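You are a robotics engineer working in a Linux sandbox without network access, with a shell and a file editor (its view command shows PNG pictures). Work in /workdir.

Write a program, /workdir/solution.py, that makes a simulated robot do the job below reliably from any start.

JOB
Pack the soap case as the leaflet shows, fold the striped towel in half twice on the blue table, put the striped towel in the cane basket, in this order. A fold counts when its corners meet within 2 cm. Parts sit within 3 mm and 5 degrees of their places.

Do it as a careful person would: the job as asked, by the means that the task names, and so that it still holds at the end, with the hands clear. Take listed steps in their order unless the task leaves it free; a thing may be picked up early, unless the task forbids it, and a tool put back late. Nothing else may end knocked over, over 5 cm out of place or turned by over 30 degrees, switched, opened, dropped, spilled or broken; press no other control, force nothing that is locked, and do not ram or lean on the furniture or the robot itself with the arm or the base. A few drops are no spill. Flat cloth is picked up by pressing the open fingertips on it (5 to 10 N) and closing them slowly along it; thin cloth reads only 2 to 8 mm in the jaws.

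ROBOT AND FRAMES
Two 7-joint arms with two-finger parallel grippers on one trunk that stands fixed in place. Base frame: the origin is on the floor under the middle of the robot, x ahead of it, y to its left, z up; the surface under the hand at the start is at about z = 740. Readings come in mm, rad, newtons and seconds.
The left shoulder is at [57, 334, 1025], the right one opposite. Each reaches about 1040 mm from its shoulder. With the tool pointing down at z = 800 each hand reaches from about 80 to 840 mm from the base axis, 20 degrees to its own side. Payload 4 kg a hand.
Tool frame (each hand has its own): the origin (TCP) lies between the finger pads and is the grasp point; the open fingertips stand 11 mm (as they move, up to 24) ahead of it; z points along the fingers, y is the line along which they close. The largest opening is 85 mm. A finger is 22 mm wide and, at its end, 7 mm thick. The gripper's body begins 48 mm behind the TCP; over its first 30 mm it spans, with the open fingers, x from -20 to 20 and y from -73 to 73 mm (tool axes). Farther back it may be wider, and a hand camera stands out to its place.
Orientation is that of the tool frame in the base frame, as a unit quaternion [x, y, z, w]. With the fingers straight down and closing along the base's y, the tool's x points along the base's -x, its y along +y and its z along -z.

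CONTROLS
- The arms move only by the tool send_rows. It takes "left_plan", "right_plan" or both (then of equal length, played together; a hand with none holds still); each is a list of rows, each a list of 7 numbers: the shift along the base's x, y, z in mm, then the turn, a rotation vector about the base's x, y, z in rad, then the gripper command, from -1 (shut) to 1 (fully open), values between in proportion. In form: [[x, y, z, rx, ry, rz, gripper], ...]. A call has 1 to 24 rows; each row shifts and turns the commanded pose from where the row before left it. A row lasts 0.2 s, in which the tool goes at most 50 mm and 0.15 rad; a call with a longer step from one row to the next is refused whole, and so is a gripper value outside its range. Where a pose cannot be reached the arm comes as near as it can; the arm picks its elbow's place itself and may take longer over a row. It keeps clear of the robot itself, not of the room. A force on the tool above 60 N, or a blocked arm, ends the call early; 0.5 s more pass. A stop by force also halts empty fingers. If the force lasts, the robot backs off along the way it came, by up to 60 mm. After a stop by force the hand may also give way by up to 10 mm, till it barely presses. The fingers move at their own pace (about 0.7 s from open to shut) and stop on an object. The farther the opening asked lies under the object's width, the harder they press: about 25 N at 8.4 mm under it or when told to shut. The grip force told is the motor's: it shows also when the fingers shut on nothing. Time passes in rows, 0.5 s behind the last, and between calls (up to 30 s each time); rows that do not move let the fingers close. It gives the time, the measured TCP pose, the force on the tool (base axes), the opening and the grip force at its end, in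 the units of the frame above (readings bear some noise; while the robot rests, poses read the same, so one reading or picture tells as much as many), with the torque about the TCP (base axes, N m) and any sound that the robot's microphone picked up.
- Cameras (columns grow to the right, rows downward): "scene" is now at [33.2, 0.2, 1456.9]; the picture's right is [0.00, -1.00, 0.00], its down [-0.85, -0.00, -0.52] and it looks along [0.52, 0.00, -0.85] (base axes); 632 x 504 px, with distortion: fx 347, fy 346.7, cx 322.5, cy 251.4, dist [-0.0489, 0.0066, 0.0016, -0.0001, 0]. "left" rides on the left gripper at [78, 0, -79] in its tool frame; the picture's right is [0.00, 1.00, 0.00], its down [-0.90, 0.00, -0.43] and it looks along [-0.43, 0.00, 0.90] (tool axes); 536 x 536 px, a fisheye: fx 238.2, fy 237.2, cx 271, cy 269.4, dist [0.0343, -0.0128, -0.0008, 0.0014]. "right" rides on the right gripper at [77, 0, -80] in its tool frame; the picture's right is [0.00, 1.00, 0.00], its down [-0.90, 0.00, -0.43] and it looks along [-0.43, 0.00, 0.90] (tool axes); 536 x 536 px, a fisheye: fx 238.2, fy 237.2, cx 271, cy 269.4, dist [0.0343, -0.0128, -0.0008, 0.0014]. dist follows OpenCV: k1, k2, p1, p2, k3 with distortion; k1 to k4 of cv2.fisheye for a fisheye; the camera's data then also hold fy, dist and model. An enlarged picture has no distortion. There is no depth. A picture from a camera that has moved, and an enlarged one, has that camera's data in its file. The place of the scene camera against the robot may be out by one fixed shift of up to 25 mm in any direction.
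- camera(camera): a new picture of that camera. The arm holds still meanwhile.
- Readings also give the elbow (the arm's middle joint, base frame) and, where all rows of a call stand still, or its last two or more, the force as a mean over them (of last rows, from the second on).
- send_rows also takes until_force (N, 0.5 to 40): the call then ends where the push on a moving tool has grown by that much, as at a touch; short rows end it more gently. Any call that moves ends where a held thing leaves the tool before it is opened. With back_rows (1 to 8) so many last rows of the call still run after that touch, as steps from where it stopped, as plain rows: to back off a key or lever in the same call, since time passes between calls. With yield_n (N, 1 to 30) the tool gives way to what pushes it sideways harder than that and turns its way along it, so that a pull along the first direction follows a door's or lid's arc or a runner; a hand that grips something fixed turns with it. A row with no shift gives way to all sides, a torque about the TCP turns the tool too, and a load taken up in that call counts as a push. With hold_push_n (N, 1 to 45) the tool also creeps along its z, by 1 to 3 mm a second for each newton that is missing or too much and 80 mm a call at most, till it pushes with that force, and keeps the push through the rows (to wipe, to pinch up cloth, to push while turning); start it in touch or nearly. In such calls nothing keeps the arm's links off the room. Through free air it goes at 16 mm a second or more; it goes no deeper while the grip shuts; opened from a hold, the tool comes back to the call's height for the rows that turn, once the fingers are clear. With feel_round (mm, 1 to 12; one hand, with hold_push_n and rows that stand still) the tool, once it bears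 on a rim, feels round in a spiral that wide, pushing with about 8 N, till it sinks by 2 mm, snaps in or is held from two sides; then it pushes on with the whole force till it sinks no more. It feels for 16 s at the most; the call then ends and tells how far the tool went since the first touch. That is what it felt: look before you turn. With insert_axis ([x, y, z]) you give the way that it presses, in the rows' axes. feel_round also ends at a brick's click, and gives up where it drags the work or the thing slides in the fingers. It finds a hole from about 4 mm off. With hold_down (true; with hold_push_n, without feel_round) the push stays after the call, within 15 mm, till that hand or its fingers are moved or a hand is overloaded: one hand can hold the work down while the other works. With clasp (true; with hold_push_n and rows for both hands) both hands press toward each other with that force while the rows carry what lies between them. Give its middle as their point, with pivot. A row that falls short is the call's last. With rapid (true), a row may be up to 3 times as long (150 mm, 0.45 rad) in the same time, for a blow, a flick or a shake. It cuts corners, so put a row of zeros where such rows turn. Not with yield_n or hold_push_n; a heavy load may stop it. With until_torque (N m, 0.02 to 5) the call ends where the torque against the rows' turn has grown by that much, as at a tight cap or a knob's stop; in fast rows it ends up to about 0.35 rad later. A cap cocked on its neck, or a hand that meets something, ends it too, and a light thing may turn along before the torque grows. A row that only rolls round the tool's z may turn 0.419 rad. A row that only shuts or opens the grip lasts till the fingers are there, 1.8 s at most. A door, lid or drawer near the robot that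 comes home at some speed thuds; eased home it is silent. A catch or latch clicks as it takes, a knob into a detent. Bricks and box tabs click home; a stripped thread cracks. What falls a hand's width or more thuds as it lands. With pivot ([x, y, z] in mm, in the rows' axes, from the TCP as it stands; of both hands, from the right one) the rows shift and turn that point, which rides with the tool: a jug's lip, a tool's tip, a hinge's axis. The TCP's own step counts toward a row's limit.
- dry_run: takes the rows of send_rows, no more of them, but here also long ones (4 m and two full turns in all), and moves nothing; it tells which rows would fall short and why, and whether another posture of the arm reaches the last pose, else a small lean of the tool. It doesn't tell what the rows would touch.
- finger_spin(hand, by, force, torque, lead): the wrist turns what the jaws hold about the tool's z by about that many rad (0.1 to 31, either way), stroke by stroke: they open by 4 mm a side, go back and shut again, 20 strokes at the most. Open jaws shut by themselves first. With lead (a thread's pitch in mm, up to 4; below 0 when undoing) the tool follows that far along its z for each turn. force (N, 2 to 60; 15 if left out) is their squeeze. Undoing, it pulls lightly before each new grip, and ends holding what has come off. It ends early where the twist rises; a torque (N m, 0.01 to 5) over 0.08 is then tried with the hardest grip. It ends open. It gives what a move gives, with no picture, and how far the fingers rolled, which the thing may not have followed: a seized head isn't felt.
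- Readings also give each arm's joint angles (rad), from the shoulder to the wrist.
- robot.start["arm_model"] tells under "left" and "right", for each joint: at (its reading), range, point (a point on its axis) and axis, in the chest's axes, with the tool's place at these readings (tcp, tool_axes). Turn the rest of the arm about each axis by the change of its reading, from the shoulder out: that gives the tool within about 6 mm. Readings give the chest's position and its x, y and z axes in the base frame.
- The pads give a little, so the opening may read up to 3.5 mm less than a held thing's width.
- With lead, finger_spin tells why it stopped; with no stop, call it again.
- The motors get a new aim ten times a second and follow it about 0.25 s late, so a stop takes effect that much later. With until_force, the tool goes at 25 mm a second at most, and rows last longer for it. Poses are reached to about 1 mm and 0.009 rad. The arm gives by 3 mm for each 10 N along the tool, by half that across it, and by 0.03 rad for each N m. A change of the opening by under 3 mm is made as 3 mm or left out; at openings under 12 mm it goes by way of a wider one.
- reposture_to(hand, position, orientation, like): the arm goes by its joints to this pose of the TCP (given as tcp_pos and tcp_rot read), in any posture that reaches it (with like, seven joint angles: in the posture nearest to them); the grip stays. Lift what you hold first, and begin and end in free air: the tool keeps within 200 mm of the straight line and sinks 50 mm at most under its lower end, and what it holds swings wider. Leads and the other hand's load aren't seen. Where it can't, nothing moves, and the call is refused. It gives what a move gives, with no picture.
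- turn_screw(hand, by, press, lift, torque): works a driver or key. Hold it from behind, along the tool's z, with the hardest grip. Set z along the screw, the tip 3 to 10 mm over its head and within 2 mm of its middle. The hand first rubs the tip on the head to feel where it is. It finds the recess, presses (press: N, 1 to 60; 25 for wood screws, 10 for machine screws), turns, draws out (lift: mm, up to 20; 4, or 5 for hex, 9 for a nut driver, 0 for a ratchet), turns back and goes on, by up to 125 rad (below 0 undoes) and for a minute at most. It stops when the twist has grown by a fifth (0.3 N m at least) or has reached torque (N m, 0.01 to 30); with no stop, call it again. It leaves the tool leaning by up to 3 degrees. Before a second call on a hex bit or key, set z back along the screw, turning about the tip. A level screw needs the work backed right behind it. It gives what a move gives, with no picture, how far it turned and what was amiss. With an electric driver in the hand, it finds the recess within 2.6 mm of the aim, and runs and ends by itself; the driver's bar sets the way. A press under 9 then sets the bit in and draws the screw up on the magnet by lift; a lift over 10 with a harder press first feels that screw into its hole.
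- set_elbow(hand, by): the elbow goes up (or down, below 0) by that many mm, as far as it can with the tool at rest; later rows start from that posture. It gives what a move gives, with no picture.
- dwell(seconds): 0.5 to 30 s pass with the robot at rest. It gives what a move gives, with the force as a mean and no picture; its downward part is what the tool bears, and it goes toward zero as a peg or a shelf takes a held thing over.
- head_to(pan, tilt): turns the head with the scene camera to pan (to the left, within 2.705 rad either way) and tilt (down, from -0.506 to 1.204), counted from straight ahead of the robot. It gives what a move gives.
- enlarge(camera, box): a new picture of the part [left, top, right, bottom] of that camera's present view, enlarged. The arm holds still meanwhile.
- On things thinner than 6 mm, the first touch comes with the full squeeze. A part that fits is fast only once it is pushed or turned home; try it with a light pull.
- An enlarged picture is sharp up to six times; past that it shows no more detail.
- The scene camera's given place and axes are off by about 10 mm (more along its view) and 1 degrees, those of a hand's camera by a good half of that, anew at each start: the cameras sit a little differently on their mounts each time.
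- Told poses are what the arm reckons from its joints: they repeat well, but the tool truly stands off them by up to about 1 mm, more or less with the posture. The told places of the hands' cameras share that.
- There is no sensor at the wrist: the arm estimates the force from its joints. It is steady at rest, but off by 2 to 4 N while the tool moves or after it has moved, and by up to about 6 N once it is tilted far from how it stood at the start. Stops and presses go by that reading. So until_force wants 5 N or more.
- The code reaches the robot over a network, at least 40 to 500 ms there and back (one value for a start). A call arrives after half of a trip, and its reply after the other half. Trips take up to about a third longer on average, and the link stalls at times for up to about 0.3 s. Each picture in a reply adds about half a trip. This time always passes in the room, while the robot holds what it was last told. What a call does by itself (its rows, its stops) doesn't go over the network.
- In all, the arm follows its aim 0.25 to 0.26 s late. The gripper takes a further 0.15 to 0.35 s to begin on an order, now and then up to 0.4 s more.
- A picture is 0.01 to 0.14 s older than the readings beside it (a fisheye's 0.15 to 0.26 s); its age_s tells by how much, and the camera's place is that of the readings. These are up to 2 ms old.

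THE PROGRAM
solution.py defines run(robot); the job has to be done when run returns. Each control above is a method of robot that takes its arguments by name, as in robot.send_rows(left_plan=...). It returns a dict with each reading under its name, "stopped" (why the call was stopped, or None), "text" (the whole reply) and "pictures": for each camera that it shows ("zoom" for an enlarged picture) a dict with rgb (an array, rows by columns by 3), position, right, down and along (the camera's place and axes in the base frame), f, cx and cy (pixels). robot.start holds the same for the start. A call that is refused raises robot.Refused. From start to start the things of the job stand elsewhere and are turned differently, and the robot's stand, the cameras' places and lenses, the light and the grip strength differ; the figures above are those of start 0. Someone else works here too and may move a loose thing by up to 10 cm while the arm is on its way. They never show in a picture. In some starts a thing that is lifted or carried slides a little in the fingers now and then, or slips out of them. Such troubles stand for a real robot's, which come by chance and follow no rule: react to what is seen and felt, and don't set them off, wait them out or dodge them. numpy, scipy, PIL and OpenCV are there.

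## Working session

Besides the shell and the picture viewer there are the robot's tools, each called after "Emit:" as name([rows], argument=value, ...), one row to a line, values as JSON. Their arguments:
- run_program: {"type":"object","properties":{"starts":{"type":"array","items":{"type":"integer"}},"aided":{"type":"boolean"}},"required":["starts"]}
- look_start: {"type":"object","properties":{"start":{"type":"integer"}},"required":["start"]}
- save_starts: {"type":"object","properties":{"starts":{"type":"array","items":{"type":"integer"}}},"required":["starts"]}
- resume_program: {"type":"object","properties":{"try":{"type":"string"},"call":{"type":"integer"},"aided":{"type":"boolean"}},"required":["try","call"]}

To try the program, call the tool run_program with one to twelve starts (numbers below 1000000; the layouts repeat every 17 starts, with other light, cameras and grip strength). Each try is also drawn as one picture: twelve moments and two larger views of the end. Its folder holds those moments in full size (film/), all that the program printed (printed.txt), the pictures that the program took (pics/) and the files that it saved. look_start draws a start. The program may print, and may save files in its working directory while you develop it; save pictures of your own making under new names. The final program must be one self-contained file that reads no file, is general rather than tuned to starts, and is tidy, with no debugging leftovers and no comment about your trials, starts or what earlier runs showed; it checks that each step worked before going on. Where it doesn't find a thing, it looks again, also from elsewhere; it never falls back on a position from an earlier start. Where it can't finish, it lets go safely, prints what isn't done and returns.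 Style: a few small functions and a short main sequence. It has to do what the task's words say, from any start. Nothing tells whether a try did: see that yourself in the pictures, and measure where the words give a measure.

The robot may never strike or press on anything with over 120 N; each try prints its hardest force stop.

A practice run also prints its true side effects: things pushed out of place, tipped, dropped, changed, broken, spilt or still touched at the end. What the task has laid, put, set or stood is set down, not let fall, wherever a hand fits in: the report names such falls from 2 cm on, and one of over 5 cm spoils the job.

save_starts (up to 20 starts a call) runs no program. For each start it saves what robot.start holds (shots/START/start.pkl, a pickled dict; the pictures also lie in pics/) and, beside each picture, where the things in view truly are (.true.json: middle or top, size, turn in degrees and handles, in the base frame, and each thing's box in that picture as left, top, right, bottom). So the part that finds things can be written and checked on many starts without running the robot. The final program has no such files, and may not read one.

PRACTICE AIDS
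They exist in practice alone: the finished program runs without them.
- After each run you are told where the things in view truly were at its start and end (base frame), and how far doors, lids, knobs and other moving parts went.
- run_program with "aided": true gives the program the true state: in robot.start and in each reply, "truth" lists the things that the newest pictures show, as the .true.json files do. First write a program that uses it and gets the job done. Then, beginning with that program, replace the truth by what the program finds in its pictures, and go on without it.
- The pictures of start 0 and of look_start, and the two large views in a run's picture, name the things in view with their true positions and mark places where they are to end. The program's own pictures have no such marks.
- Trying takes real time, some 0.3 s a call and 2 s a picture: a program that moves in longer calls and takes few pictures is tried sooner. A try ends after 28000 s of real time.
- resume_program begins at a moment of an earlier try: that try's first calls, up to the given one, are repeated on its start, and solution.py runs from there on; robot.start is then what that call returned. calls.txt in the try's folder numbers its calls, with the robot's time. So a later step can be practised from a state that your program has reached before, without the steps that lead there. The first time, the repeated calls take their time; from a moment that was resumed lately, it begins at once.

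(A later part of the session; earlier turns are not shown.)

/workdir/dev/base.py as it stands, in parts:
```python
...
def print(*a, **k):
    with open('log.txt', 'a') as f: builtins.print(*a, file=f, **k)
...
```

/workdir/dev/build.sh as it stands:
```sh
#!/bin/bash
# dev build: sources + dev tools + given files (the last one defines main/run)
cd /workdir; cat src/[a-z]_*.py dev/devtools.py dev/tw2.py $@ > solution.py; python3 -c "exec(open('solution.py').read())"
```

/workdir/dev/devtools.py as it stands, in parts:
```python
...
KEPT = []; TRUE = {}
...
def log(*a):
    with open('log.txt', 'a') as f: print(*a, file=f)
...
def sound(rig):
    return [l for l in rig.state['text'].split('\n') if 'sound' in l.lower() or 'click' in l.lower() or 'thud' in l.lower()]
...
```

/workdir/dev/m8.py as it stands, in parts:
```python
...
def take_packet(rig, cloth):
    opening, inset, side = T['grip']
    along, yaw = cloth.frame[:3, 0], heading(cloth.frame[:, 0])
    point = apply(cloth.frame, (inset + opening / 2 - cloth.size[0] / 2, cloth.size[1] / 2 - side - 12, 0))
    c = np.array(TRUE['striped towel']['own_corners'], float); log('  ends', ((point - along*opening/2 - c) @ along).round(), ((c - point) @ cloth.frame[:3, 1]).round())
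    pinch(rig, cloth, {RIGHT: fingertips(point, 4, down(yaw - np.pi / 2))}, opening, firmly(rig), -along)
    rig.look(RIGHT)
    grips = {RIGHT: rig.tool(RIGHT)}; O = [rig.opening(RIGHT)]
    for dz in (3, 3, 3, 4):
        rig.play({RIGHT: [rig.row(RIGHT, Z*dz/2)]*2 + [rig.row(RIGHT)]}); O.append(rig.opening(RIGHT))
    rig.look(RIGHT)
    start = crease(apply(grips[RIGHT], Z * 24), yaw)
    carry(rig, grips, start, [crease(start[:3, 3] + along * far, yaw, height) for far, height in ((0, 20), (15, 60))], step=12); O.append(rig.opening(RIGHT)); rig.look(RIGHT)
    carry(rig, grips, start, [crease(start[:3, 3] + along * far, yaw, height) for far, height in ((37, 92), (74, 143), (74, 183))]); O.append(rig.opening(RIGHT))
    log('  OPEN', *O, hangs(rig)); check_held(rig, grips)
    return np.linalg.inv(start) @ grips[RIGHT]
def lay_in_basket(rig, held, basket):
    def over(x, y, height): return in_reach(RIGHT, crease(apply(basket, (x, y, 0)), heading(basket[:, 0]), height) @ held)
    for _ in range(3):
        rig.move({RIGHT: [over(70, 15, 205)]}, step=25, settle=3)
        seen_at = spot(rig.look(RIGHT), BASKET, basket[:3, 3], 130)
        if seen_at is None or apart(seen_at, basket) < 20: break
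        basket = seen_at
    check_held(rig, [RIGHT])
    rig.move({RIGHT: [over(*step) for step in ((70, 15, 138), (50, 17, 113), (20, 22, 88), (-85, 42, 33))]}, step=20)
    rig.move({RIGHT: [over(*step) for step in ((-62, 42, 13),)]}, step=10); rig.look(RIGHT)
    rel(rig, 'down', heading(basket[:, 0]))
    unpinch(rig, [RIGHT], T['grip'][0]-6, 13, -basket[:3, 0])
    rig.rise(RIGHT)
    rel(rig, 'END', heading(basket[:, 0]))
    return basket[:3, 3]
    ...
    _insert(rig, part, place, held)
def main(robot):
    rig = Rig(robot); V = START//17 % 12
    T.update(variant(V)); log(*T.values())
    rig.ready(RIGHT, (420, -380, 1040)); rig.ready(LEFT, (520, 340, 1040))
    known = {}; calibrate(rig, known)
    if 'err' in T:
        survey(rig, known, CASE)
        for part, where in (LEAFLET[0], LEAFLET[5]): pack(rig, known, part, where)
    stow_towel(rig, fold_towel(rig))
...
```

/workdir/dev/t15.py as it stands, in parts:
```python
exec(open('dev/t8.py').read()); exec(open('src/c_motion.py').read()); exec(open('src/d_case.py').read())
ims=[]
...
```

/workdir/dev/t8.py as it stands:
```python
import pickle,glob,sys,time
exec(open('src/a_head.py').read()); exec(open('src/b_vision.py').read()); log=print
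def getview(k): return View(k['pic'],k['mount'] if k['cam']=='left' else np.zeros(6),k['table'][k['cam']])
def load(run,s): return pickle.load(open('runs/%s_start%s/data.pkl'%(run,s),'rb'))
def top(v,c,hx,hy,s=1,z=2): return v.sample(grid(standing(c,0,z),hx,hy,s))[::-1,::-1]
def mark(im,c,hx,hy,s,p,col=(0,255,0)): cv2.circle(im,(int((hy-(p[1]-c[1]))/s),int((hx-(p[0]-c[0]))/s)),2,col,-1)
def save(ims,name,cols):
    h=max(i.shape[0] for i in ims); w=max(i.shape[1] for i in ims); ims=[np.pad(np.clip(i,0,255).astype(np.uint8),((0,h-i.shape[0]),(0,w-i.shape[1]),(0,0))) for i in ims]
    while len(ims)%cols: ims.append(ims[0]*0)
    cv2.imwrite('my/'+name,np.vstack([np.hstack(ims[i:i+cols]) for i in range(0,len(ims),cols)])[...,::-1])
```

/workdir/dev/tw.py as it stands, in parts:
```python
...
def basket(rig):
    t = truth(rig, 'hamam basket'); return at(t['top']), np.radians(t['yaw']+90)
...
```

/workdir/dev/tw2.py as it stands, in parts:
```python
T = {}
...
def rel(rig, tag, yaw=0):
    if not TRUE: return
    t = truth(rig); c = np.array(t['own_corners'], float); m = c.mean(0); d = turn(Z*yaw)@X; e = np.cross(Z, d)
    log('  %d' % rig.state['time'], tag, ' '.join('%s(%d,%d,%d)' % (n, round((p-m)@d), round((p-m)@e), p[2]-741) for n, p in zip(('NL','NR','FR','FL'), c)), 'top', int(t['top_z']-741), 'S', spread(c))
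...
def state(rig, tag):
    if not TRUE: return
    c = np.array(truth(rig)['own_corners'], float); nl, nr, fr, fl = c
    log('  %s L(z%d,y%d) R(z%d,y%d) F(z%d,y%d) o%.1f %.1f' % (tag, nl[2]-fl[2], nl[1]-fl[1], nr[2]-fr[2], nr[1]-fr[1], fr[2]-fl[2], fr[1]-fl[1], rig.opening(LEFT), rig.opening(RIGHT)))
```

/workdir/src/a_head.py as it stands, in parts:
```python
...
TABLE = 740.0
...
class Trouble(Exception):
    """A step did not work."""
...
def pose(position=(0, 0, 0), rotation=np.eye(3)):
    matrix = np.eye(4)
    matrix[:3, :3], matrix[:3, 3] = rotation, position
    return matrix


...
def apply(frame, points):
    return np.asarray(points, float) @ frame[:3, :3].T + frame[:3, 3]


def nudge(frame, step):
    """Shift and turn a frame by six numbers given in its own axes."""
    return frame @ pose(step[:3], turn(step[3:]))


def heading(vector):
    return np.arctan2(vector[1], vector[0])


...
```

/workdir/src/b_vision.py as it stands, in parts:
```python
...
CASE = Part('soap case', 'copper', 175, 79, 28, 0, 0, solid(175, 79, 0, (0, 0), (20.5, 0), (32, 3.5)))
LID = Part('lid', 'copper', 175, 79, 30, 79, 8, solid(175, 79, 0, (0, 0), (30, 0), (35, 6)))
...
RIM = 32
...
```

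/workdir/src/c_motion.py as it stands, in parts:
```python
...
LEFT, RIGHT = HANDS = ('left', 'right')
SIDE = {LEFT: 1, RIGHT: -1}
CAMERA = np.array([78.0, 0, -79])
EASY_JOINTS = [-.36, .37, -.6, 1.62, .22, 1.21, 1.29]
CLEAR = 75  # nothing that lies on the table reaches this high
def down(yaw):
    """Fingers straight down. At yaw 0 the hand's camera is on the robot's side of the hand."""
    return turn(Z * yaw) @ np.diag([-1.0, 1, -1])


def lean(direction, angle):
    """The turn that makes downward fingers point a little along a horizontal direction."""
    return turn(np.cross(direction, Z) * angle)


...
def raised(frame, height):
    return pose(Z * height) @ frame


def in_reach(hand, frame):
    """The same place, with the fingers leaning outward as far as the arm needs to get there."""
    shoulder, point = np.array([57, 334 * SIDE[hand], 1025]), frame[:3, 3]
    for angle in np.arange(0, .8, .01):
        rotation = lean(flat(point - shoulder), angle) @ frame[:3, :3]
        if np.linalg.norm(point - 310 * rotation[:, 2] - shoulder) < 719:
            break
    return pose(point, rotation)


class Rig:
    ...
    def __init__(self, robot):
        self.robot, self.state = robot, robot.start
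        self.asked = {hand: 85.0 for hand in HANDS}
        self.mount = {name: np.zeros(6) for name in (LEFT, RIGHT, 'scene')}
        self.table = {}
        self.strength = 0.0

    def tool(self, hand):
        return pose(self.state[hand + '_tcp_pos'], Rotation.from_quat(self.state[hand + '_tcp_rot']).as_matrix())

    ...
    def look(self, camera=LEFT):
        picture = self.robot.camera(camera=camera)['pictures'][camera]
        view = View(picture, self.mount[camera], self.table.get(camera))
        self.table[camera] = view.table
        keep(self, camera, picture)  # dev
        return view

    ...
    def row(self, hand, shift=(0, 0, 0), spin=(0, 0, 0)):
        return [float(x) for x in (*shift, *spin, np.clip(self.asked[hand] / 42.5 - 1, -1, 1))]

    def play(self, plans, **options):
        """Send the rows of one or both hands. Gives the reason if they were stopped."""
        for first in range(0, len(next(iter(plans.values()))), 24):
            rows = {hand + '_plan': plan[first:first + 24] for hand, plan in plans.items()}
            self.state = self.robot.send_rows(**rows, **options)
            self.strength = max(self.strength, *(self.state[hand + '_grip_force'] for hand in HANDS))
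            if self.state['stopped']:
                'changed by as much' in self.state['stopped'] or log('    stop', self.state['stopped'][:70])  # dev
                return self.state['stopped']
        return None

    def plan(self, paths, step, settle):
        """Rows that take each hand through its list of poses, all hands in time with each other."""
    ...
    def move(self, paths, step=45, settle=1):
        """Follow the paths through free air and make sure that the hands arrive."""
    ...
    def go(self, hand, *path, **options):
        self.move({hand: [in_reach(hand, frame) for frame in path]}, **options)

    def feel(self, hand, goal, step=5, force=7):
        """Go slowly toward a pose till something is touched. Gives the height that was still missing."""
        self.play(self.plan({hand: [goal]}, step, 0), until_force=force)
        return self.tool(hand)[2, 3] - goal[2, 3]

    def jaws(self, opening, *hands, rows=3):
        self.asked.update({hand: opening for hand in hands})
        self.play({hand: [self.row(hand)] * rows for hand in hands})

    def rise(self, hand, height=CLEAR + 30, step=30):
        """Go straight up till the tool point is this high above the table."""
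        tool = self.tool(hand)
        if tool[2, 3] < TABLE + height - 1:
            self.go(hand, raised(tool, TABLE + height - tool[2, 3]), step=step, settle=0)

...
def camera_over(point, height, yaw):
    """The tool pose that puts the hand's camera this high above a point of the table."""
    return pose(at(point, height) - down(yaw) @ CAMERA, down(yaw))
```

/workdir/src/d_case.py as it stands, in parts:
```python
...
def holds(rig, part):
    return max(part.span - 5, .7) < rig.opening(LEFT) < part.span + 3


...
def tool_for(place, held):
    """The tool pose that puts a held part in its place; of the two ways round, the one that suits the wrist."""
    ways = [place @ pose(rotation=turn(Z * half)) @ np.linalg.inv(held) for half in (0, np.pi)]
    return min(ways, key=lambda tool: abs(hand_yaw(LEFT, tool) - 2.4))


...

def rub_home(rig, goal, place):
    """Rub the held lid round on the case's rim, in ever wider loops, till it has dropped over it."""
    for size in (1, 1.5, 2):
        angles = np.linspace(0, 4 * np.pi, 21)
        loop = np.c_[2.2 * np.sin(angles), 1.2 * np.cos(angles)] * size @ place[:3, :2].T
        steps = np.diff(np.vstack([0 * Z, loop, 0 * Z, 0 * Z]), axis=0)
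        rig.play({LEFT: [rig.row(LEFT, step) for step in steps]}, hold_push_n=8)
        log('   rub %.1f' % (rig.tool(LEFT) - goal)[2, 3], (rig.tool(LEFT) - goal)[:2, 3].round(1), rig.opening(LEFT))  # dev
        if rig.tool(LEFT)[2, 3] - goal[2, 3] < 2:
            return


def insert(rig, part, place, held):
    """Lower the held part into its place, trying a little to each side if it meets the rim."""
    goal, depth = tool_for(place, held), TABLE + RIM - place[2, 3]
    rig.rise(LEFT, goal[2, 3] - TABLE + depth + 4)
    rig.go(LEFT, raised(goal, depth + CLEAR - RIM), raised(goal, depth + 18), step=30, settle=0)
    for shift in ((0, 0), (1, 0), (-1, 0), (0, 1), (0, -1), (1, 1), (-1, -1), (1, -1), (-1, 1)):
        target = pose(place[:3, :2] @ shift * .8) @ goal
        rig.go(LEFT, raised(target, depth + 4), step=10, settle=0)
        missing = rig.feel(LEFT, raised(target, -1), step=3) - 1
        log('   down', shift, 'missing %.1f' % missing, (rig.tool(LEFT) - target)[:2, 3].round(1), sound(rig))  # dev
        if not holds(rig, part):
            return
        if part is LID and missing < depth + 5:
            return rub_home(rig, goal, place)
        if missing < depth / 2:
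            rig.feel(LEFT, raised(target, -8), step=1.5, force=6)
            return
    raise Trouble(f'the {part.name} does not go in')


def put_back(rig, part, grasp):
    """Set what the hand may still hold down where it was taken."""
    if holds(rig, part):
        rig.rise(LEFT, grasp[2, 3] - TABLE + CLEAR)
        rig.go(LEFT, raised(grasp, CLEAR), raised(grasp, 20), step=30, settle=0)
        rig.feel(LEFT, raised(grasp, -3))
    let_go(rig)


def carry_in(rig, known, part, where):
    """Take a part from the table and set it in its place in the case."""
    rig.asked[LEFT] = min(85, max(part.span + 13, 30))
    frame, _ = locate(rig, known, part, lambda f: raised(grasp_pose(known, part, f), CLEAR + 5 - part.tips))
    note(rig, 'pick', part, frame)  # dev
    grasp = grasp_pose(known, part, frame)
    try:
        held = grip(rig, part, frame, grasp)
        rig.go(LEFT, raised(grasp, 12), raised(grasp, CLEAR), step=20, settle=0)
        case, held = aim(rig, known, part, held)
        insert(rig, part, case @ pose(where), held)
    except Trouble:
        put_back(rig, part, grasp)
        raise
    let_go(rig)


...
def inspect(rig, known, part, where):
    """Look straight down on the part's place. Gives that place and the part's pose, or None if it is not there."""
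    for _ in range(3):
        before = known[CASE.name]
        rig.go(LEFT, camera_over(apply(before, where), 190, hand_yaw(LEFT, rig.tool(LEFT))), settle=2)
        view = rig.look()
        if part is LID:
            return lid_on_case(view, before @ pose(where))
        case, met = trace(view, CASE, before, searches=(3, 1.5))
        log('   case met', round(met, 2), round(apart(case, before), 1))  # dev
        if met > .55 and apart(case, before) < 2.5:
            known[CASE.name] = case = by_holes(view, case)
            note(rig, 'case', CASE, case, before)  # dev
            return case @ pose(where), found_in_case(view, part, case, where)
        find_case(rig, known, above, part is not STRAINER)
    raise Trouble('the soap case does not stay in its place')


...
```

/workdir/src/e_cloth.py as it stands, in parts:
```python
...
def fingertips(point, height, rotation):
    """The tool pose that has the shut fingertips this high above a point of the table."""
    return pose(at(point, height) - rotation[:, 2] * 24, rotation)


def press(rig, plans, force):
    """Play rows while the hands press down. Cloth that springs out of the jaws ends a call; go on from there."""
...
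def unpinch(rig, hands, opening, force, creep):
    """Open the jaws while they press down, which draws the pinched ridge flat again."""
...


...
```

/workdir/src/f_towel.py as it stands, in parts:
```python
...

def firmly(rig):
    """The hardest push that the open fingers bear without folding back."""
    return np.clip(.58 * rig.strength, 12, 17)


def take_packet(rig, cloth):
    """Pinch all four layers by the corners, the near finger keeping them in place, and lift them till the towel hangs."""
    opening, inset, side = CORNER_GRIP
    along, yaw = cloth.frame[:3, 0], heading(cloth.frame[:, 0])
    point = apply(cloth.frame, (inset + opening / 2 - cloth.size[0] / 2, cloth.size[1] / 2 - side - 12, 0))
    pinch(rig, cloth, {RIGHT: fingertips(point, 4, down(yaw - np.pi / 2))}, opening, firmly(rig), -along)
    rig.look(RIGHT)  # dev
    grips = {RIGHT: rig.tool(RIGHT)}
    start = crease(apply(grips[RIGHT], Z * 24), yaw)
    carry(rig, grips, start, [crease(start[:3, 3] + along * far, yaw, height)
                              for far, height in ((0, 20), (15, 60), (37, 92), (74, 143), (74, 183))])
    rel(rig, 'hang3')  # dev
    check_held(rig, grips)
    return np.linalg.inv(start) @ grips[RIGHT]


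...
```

```bash
cd /workdir; cat > dev/tl2.sh <<'E'
#!/bin/bash
for d in $(ls -d /workdir/runs/$1_start* | sort -t t -k3 -V); do f=$d/log.txt
echo "${d##*start} $(head -1 $f | cut -c1-50) | $(sed -n '/pick lid/,$p' $f | grep '  down (\|rub\|  lid\|=> lid' | sed 's/down (0, 0) missing/m/; s/\[\]//; s/=> lid.*true/T/; s/foot//; s/  */ /g' | tr -d '\n' | cut -c1-260)"
echo "    $(grep ' fold2' $f | sed 's/.*S/f2 S/') $(grep ' ends' $f | sed 's/\. */ /g') $(grep pinch $f | tail -1 | sed 's/.*,//')$(grep OPEN $f) |$(grep ' down NL' $f | sed 's/.*S/S/')$(grep END $f | sed 's/.*END//; s/ [NF][LR]//g; s/ top/ t/') $(grep -h 'TROUBLE\|dev_run\|STOPPED' $f | cut -c1-90)"; done
E
chmod +x dev/tl2.sh; dev/tl2.sh 057
```

```text
3876 (80, 12, 24) (2, 0, 0) |  m 9.9 [-0.4 0.1]  rub 4.7 [1. 0.4] 79.2 rub -0.2 [0.7 0.8] 79.2 lid [ 1.3 0.3 -0.7] pitch 0.3 met 0.86 T [0. 0.] 762 yaw 0 tilt 0
    f2 S 14   ends [14 10 11 13 ] [18 17 26 12 ]  31.0)  OPEN 8.1 8.1 8.1 7.5 7.5 7.5 7.5 z[169 177 173 171] S13 |S 12(1,-3,5)(0,-3,10)(-1,9,8)(0,-3,7) t 33 S 13 
3894 (74, 13, 24) (2, 0, 0) |  m 9.9 [0.5 0.5]  rub 9.3 [1.2 0.5] 79.2 rub 8.9 [1.8 1. ] 79.2 rub 8.5 [1.5 1.4] 79.2 lid [0.3 2.2 3.6] pitch -0.4 met 0.76 T [0.6 6.1] 762 yaw 0 tilt 8 m 4.1 [ 0.7 -0.5]  rub -4.7 [0. 0.4] 79.2 lid [-0.9 0.7 -0.5] pitch -0.0 met 0.93 T [-0.1 1. ] 762 yaw 0 t
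    f2 S 8   ends [13 14 14 12 ] [23 17 23 17 ]  17.4)  OPEN 7.9 7.9 7.9 7.9 7.6 7.6 7.6 z[167 174 173 169] S13 |S 8(1,3,6)(-2,-2,10)(1,3,9)(1,-3,7) t 37 S 7 
3912 (80, 8, 24) (2, 0, 0) |  m 5.1 [0.6 0.3]  rub 5.1 [ 1.2 -1.1] 79.1 rub 4.8 [1.8 0.1] 79.1 rub 4.4 [1. 0.6] 79.1 lid [1.7 0.9 4.6] pitch -3.5 met 1.00 T [3. 0.9] 762 yaw 0 tilt 3 m 8.2 [-0.6 -0.1]  rub -0.7 [ 0.8 -1. ] 79.1 lid [ 1.7 0.9 -0.7] pitch -0.0 met 0.88 T [ 1. -0.] 762 yaw 0
    f2 S 10   ends [9 7 7 8 ] [27 18 25 17 ]  18.8)  OPEN 12.2 11.9 11.9 11.9 11.9 11.5 11.5 z[181 177 182 182] S12 |S 13(4,1,5)(-5,0,5)(1,3,6)(0,-5,5) t 43 S 9 
3930 (80, 12, 24) (-2, 1, 0) |  m 10.1 [ 0.1 -0.1]  rub 9.9 [0.8 0.4] 79.3 rub 9.6 [0.2 1. ] 79.3 rub -0.3 [1.5 0.8] 79.3 lid [-0.6 2.5 -0.8] pitch -0.1 met 0.83 T [1. 0.] 762 yaw 0 tilt 0
    f2 S 13   ends [12 9 9 10 ] [24 17 26 13 ]  29.6)  OPEN 7.5 7.3 7.3 7.3 7.3 7.3 7.3 z[172 175 175 174] S14 |S 13(2,6,7)(-6,-6,11)(1,4,10)(3,-4,9) t 41 S 14 
3948 (74, 13, 24) (-2, 1, 0) |  m 15.2 [-1. -0.5]  down (1, 0) missing 15.1 [-0.1 0.6]  down (-1, 0) missing 15.3 [ 0.4 -0.3]  down (0, 1) missing 15.3 [-0. -0.2]  down (0, -1) missing 15.6 [-0.4 0.4]  down (1, 1) missing 15.5 [0.5 0.1]  down (-1, -1) missing 15.0 [ 0.1 -0.3]  rub 14.9 [2.8
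       | TROUBLE the lid could not be measured
TROUBLE the lid could not be measured
pack carry_in locate dev_run main pack find_case locate <run_path>.Trouble: the soap case 
3966 (80, 8, 24) (-2, 1, 0) |  m 9.9 [ 0.2 -0.1]  rub 9.7 [ 0.6 -0.1] 79.2 rub -0.4 [0.4 1.3] 79.2 lid [-3.7 1.1 -0.5] pitch 0.1 met 0.97 T [1. 0.1] 762 yaw 0 tilt 0
    f2 S 15   ends [7 7 6 7 ] [28 14 23 15 ]  1.9)  OPEN 86.1 84.5 83.5 81.6 72.3 8.8 8.8 z[140 148 144 141] S17 | TROUBLE the right hand did not get to its place
dev_run main stow_towel with_towel checked find_cloth <run_path>.Trouble: the towel folded
3984 (80, 12, 24) (0, -1.5, 0.008) |  m 10.0 [0.8 0. ]  rub -0.1 [ 1.4 -0.5] 79.2 lid [ 1.2 -0.7 -1.1] pitch 0.2 met 0.97 T [0. 0.] 762 yaw 0 tilt 0
    f2 S 9   ends [10 10 10 11 ] [26 18 26 17 ]  24.8)  OPEN 7.2 7.2 7.2 7.2 6.8 6.8 6.8 z[168 174 174 171] S14 |S 12(18,2,5)(-15,-1,5)(-2,4,10)(0,-4,5) t 43 S 33 
4002 (74, 13, 24) (0, -1.5, 0.008) | 
       | TROUBLE the strainer is not in the jaws
TROUBLE the strainer is not in the jaws
TROUBLE the strainer is not in the jaws
TROUBLE the strainer is not in the jaws
TROUBLE the strainer is not in the jaws
dev_run main pack <run_path>.Trouble: the strainer is not in its place
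4020 (80, 8, 24) (0, -1.5, 0.008) |  m 9.2 [ 0.1 -0.4]  rub -0.1 [ 0.8 -0.6] 79.2 lid [ 1.5 -1.1 -0.2] pitch 0.1 met 0.83 T [-0.1 -1. ] 762 yaw 0 tilt 0
    f2 S 10   ends [7 6 7 7 ] [26 18 24 16 ]  42.3)  OPEN 12.4 12.1 12.1 11.5 11.5 11.5 11.5 z[182 183 183 184] S10 |S 10(4,3,5)(-3,0,9)(0,4,9)(-1,-6,7) t 43 S 11 
4038 (80, 12, 24) (3, 1.5, -0.008) |  m 10.0 [0.9 0.7]  rub 9.9 [1.4 0.5] 79.2 rub 9.8 [2.4 1.4] 79.2 rub 9.8 [2.4 1.6] 79.2 lid [2.9 2.9 2.8] pitch 3.0 met 0.72 T [-5.4 8.2] 761 yaw 0 tilt 8
       | TROUBLE the lid is not in the jaws
pack adjust grip dev_run main pack find_case locate survey <run_path>.Trouble: the soap ca
4056 (74, 13, 24) (3, 1.5, -0.008) |  m 10.0 [ 1. -0.9]  rub 9.6 [1.7 0.2] 79.1 rub 9.6 [2.1 1.3] 79.1 rub 9.4 [1.6 0.8] 79.1 lid [ 3.5 -0.6 -0.4] pitch -0.1 met 1.00 T [-1.1 0.8] 762 yaw 0 tilt 0
    f2 S 10   ends [12 11 9 12 ] [24 17 28 18 ]  34.9)  OPEN 7.3 6.6 6.6 6.6 6.6 6.6 6.6 z[169 179 173 172] S16 |S 13(2,1,5)(-3,-4,9)(-1,6,8)(1,-4,7) t 42 S 10 
4074 (80, 8, 24) (3, 1.5, -0.008) |  m 9.9 [0.6 0.4]  rub 9.8 [0.2 0.2] 79.2 rub -0.6 [1.7 2. ] 79.2 lid [ 1.9 3.1 -1.3] pitch 0.4 met 0.97 T [-0.7 1.2] 762 yaw 0 tilt 0
    f2 S 13   ends [8 6 7 6 ] [26 14 21 14 ]  25.5)  OPEN 9.2 8.7 8.7 8.7 8.7 8.7 8.7 z[179 181 183 181] S11 |S 11(20,0,14)(-34,9,5)(0,4,5)(13,-13,10) t 42 S 55 
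```

```bash
cd /workdir; grep -v "down (" runs/057_start3948/log.txt | cut -c1-140 | head -16; echo; cut -c1-140 runs/057_start4002/log.txt | head -14; echo; tail -8 runs/057_start3966/log.txt | cut -c1-160;  grep -h "grip\|pinch" runs/057_start3966/log.txt | tr -d '\n'; cat > dev/t16.py <<'E'
exec(open('dev/t8.py').read())
ims=[]
K=load('057','3948'); i=[n for n,k in enumerate(K) if k['tag'].startswith('aim')][0]; ims+=[K[i-1]['pic']['rgb'],K[i]['pic']['rgb'],K[i+1]['pic']['rgb']]
K=load('057','4002'); L=[k for k in K if k['tag'].startswith('locate/carry_in')]; ims+=[L[0]['pic']['rgb'],L[1]['pic']['rgb']]
K=load('057','3966'); L=[k for k in K if k['tag'].startswith('take_packet')]; ims+=[L[0]['pic']['rgb']]
save([cv2.resize(i,(400,400)) for i in ims],'a1.png',3)
E
python3 dev/t16.py
```

```text
(74, 13, 24) (-2, 1, 0)
33 pick strainer  true[1.1 0.1]
   grip 4.0 37.8 [-1.  -0.1  0. ]
43 case soap case  true[ 0.5 -1.4] moved[-2.3  3.1] 2.99
   in hand [-1.  -0.4 -0. ] [-0.1 -0.  -0.4] 1 true [-0.5 -1.3 -0.4] tilt 0
   case met 0.78 0.4
54 case soap case  true[-0.4 -0.9] moved[-0.9 -0.4] 0.03
   => strainer [ 0.   0.  -0.1] 0.07 true [ 1.  -0.2] foot 744 yaw 0 tilt 0
57 pick lid  true[1.  0.3]
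   grip 79.2 41.4 [ 1.  -1.1  0.6]
   case under lid [0.4 0.3] 0.85
   in hand [-0.8  0.   0. ] [0. 0. 0.] 0.64 true [ 0.4 -0.3 -4.9] tilt 0
   rub 14.9 [2.8 1.2] 79.2
   rub 14.8 [2.7 1.1] 79.2
   rub 14.7 [ 2.1 -0. ] 79.2
   lid [-1.1  4.5 -3.2] pitch -3.2 met 0.56

(74, 13, 24) (0, -1.5, 0.008)
43 pick strainer  true[0.7 0.9]
   grip 4.0 38.9 [0.7 0.  0.4]
52 case soap case  true[ 0.3 -0.2] moved[-1.6  1.1] -1.97
   in hand [-0.1 -0.1  1. ] [-0.1  0.2 -0.2] 1 true [0.3 0.5 1.2] tilt 0
    stop stopped in row 5 (left hand): the held thing left the tool; the comman
   down (0, 0) missing -0.8 [-0.3 -0.1] []
   case met 1.0 0.4
63 case soap case  true[-0.4 -0.3] moved[ 0.4 -0.1] -0.03
   => strainer None False true [  -8.4 -105.7] foot 732 yaw -11 tilt 103
79 pick strainer  true[   7.2 -417.1]
   grip 0.0 34.6 [-0.4 -0.4 -1.1]
TROUBLE the strainer is not in the jaws
92 case soap case  true[-0.1  0. ] moved[-0.1  2.1] -2.14

  181 fold2 NL(0,8,0) NR(0,-6,5) FR(1,3,3) FL(0,-5,2) top 24 S 15
  ends [7. 7. 6. 7.] [28. 14. 23. 15.]
   pinch (86.1, 1.9)
    stop stopped in row 4 (right hand): the held thing left the tool; the comma
  OPEN 86.1 84.5 83.5 81.6 72.3 8.8 8.8 z[140 148 144 141] S17
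    stop stopped in row 5 (right hand): the force on the tool passed its limit 
TROUBLE the right hand did not get to its place
dev_run main stow_towel with_towel checked find_cloth <run_path>.Trouble: the towel folded twice is not to be seen
   grip 4.0 24.2 [ 0.6 -1.   0.2]   grip 79.2 27.5 [-0.5 -0.3 -1. ]   pinch (2.4, 28.1) (2.4, 27.5)   pinch (1.9, 27.5) (5.1, 3.9)   pinch (86.1, 1.9)
```

View /workdir/my/a1.png

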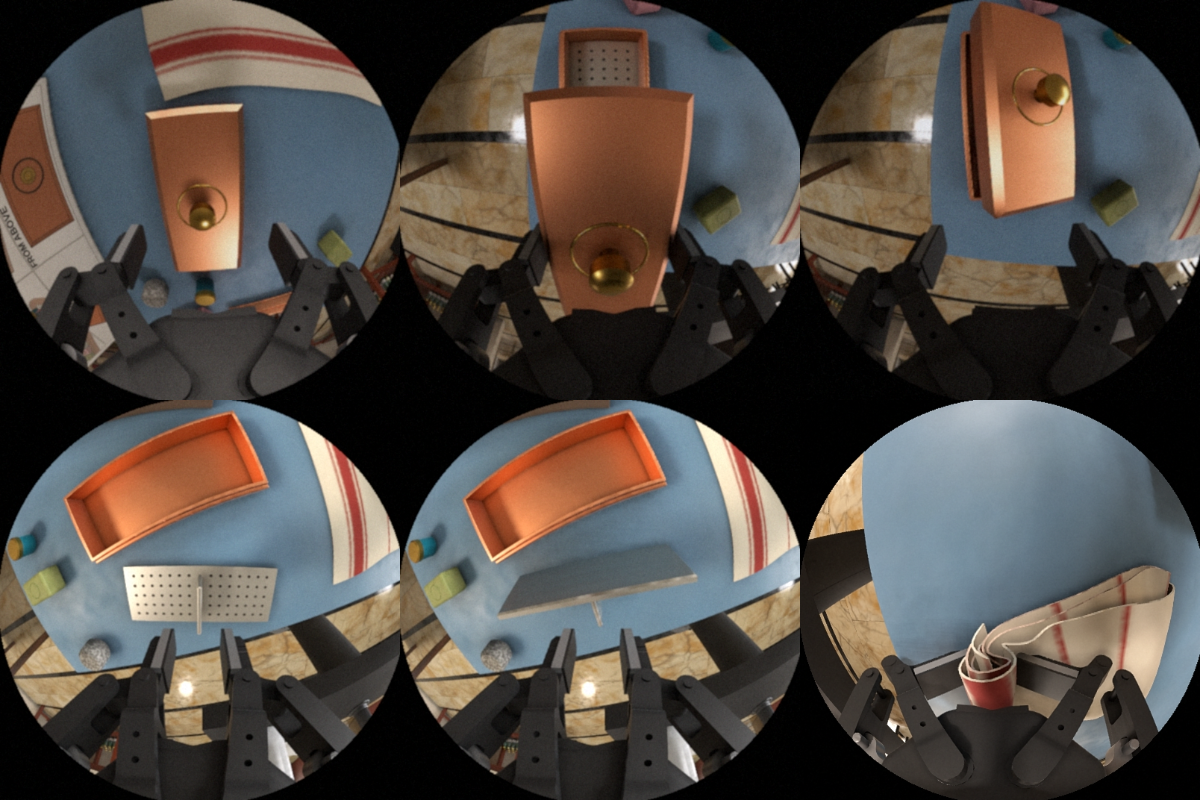

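```bash
cd /workdir
for f in $(grep -l "pick " runs/*/log.txt); do n=$(grep -c " pick " $f); s=$(awk '/ pick /{p=$3} /fold1|pinch/{p=""} /slipped out|left the tool|askew/{if(p)printf "%s:%s; ", p, substr($0,1,60)}' $f); [ -n "$s" ] && echo "$f $n $s"; done; echo; grep -l "pick " runs/*/log.txt | wc -l;  grep -h " pick " runs/*/log.txt | wc -l; grep "in hand" runs/*/log.txt | awk -F'true' '{split($2,a,/[][ ]+/); if (a[4]<-2 || a[4]>2.5 || a[2]>2 || a[2]<-2) print $0}' | cut -c6-150
```

```text
runs/036_start716/log.txt 7 rose:    stop stopped in row 5 (left hand): the held thing left t; rose:TROUBLE the rose soap has slipped out; 
runs/037_start715/log.txt 7 strainer:    stop stopped in row 5 (left hand): the held thing left t; strainer:TROUBLE the strainer has slipped out; 
runs/037_start721/log.txt 5 laurel:    stop stopped in row 12 (left hand): the held thing left ; laurel:TROUBLE the laurel soap has slipped out; 
runs/037_start726/log.txt 8 strainer:    stop stopped in row 4 (left hand): the held thing left t; strainer:TROUBLE the strainer has slipped out; rose:    stop stopped in row 5 (left hand): the held thing left t; rose:TROUBLE the rose soap has slipped out; 
runs/057_start4002/log.txt 6 strainer:    stop stopped in row 5 (left hand): the held thing left t; 

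42
205
036_start720/log.txt:   in hand [-7.6  0.  -3.1] [-0.  0. -0.] 0.52 true [-5.7 -0.7  0.6] tilt 0
036_start722/log.txt:   in hand [0.2 0.  0. ] [-0.  0. -0.] 0.37 true [-5.3 -0.4 -0.1] tilt 0
037_start715/log.txt:   in hand [ 2.8 -0.   0. ] [ 0. -0. -0.] 0.54 true [ 0.6 -0.1 -2.9] tilt 0
037_start717/log.txt:   in hand [0.5 0.  0. ] [-0. -0.  0.] 0.41 true [ 2.1 -0.3  0.1] tilt 0
037_start726/log.txt:   in hand [1.9 0.  0. ] [-0. -0.  0.] 0.39 true [-0.6  0.4 -3.6] tilt 2
037_start727/log.txt:   in hand [ 1.6 -0.   0. ] [ 0. -0.  0.] 0.45 true [ 0.6  0.8 -2.7] tilt 1
050_start3062/log.txt:   in hand [2.3 0.  0. ] [ 0. -0. -0.] 0.35 true [-0.6  0.3 -5. ] tilt 0
057_start3948/log.txt:   in hand [-0.8  0.   0. ] [0. 0. 0.] 0.64 true [ 0.4 -0.3 -4.9] tilt 0
```

```bash
cd /workdir; python3 - <<'E'
p='src/d_case.py'; s=open(p).read()
old=s[s.index("def rub_home"):s.index("def put_back")]
new='''def close_case(rig, place, held):
    """Hook one corner of the held lid over the case's rim, push the case into line with it and lower the rest."""
    near = np.sign(place[:3, :2].T @ (SHOULDER[LEFT] - place[:3, 3]))

    def lid(outward, height, tilt):
        step = np.r_[near * outward, height, -near[1] * tilt / 38, near[0] * tilt / 85, 0]
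        return tool_for(nudge(place, step), held)

    rig.rise(LEFT, lid(0, 14, 0)[2, 3] - TABLE)
    rig.go(LEFT, lid(2.6, CLEAR - 22, 0), lid(2.6, 26, 4), step=30, settle=0)
    rig.feel(LEFT, lid(2.6, 4, 4), step=3)
    rim = 10 + (rig.tool(LEFT) - lid(2.6, 10, 4))[2, 3]
    log('   rim %.1f' % rim, (rig.tool(LEFT) - lid(2.6, 10, 4))[:2, 3].round(1), sound(rig))  # dev
    if not holds(rig, LID) or not 6 < rim < 17:
        raise Trouble("the lid does not meet the case's rim")
    path = [lid(2.6, rim + 2, 4), lid(-2.5, rim + 2, 4), lid(-3.5, rim - 3, 1.8), lid(-4, rim - 7, 0)]
    rig.play(rig.plan({LEFT: path}, 1.5, 0), until_force=15)
    rig.feel(LEFT, lid(-4, rim - 18, 0), step=1.5, force=10)
    log('   sunk %.1f' % (rig.tool(LEFT) - lid(-4, rim, 0))[2, 3], (rig.tool(LEFT) - lid(-4, rim, 0))[:2, 3].round(1))  # dev
    if not -14 < (rig.tool(LEFT) - lid(-4, rim, 0))[2, 3] < -7.5:
        raise Trouble('the lid does not go over the rim')
    return pose(place[:3, :2] @ near * -3.5)


def insert(rig, part, place, held):
    """Lower the held part into its place, trying a little to each side if it meets the rim."""
    goal, depth = tool_for(place, held), TABLE + RIM - place[2, 3]
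    rig.go(LEFT, raised(goal, depth + CLEAR - RIM), raised(goal, depth + 18), step=30, settle=0)
    for shift in ((0, 0), (1, 0), (-1, 0), (0, 1), (0, -1), (1, 1), (-1, -1), (1, -1), (-1, 1)):
        target = pose(place[:3, :2] @ shift * .8) @ goal
        rig.go(LEFT, raised(target, depth + 4), step=10, settle=0)
        missing = rig.feel(LEFT, raised(target, -1), step=3) - 1
        log('   down', shift, 'missing %.1f' % missing, (rig.tool(LEFT) - target)[:2, 3].round(1), sound(rig))  # dev
        if not holds(rig, part):
            return
        if missing < depth / 2:
            rig.feel(LEFT, raised(target, -8), step=1.5, force=6)
            return
    raise Trouble(f'the {part.name} does not go in')


'''
s=s.replace(old,new)
s=s.replace('''        insert(rig, part, case @ pose(where), held)
''','''        if part is LID:
            known[CASE.name] = close_case(rig, case @ pose(where), held) @ case
        else:
            insert(rig, part, case @ pose(where), held)
''')
s=s.replace('''        insert(rig, part, place, held)
    else:''','''        close_case(rig, place, held)
    else:''')
open(p,'w').write(s)
p='src/c_motion.py'; s=open(p).read()
s=s.replace("CAMERA = np","SHOULDER = {hand: np.array([57, 334 * SIDE[hand], 1025]) for hand in HANDS}\nCAMERA = np")
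s=s.replace("np.array([57, 334 * SIDE[hand], 1025]), frame[:3, 3]","SHOULDER[hand], frame[:3, 3]")
s=s.replace("        self.strength = 0.0\n","").replace("            self.strength = max(self.strength, *(self.state[hand + '_grip_force'] for hand in HANDS))\n","")
open(p,'w').write(s)
p='src/f_towel.py'; s=open(p).read()
old=s[s.index("def firmly"):s.index("def take_packet")]
s=s.replace(old,'').replace("firmly(rig)","14")
s=s.replace("    grips = {RIGHT: rig.tool(RIGHT)}\n","    grips = {RIGHT: fingertips(apply(rig.tool(RIGHT), Z * 24), 1, down(yaw - np.pi / 2))}\n")
open(p,'w').write(s)
p='dev/m8.py'; s=open(p).read()
s=s.replace("firmly(rig)","14")
s=s.replace("grips = {RIGHT: rig.tool(RIGHT)}; O","log('  tipz %.1f' % (apply(rig.tool(RIGHT), Z*24)[2]-TABLE)); grips = {RIGHT: fingertips(apply(rig.tool(RIGHT), Z * 24), 1, down(yaw - np.pi / 2))}; O")
s=s.replace("for dz in (3, 3, 3, 4):","for dz in (5,):")
old=s[s.index("    unpinch(rig, [RIGHT], T"):s.index("def main")]
new='''    bx = basket[:3, 0]; mode = T['rel']
    def tips(x, y, h, tilt=0): return in_reach(RIGHT, fingertips(apply(basket, (x, y, 0)), h, lean(bx, tilt) @ down(heading(bx) - np.pi/2)))
    if mode == 'flap':
        rig.move({RIGHT: [tips(-62, 42, 13, .15)]}, step=10)
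        unpinch(rig, [RIGHT], 60, 8, -bx)
        press(rig, {RIGHT: [rig.row(RIGHT, -bx*6)]*7 + [rig.row(RIGHT)]}, 8)
    else:
        rig.jaws(50, RIGHT, rows=5); rig.rise(RIGHT, 80); rig.asked[RIGHT] = 25
        rel(rig, 'AIR', heading(bx)); rig.go(RIGHT, camera_over(basket[:3, 3], 260, -np.pi/2), settle=2); rig.look(RIGHT); KEPT[-1]['tag'] = 'air'
        x = {'body': -5, 'crease': 25}[mode]
        rig.move({RIGHT: [tips(x, 20, 70), tips(x, 20, 20)]}, step=30)
        press(rig, {RIGHT: [rig.row(RIGHT)]*8 + [rig.row(RIGHT, bx*8)]*8 + [rig.row(RIGHT)]}, 7)
    rig.rise(RIGHT)
    rel(rig, 'END', heading(basket[:, 0]))
    return basket[:3, 3]
_close = close_case
def close_case(rig, place, held):
    if T.get('err'): place = nudge(place, (*T['err'][:2], 0, 0, 0, T.pop('err')[2]))
    return _close(rig, place, held)
'''
s=s.replace(old,new); open(p,'w').write(s)
E
cat > dev/v.py <<'E'
def variant(V): return dict(rel=['body','crease','flap'][V % 3], grip=[(74,14,24),(76,16,24)][V//3 % 2], err=[(1.5,0,0),(-1.5,1,0),(0,-1.5,.008),(1.5,1.5,-.008)][V//3])
E
cat > dev/tl2.sh <<'E'
#!/bin/bash
for d in $(ls -d /workdir/runs/$1_start* | sort -t t -k3 -V); do f=$d/log.txt
echo "${d##*start} $(head -1 $f | cut -c1-50) | $(sed -n '/pick lid/,$p' $f | grep '  rim\|sunk\|  lid\|=> lid' | sed 's/\[\]//; s/=> lid.*true/T/; s/foot//; s/  */ /g' | tr -d '\n' | cut -c1-260)"
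echo "    $(grep ' fold2' $f | sed 's/.*S/f2 S/') $(grep ' ends' $f | sed 's/\. */ /g;s/\].*/]/') $(grep tipz $f)$(grep OPEN $f | sed 's/z\[.*\]//') |$(grep ' down NL' $f | sed 's/.*S/S/')$(grep AIR $f | sed 's/.*top/ air t/')$(grep END $f | sed 's/.*END//; s/ [NF][LR]//g; s/ top/ t/') $(grep -h 'TROUBLE\|dev_run\|STOPPED' $f | cut -c1-90)"; done
E
dev/build.sh dev/m8.py dev/v.py; python3 -c "print([4080+V*17+l for V,l in enumerate((12,13,14,15,16,0,4,7,9,11,5,6))])"
```

```text
[4092, 4110, 4128, 4146, 4164, 4165, 4186, 4206, 4225, 4244, 4255, 4273]
```

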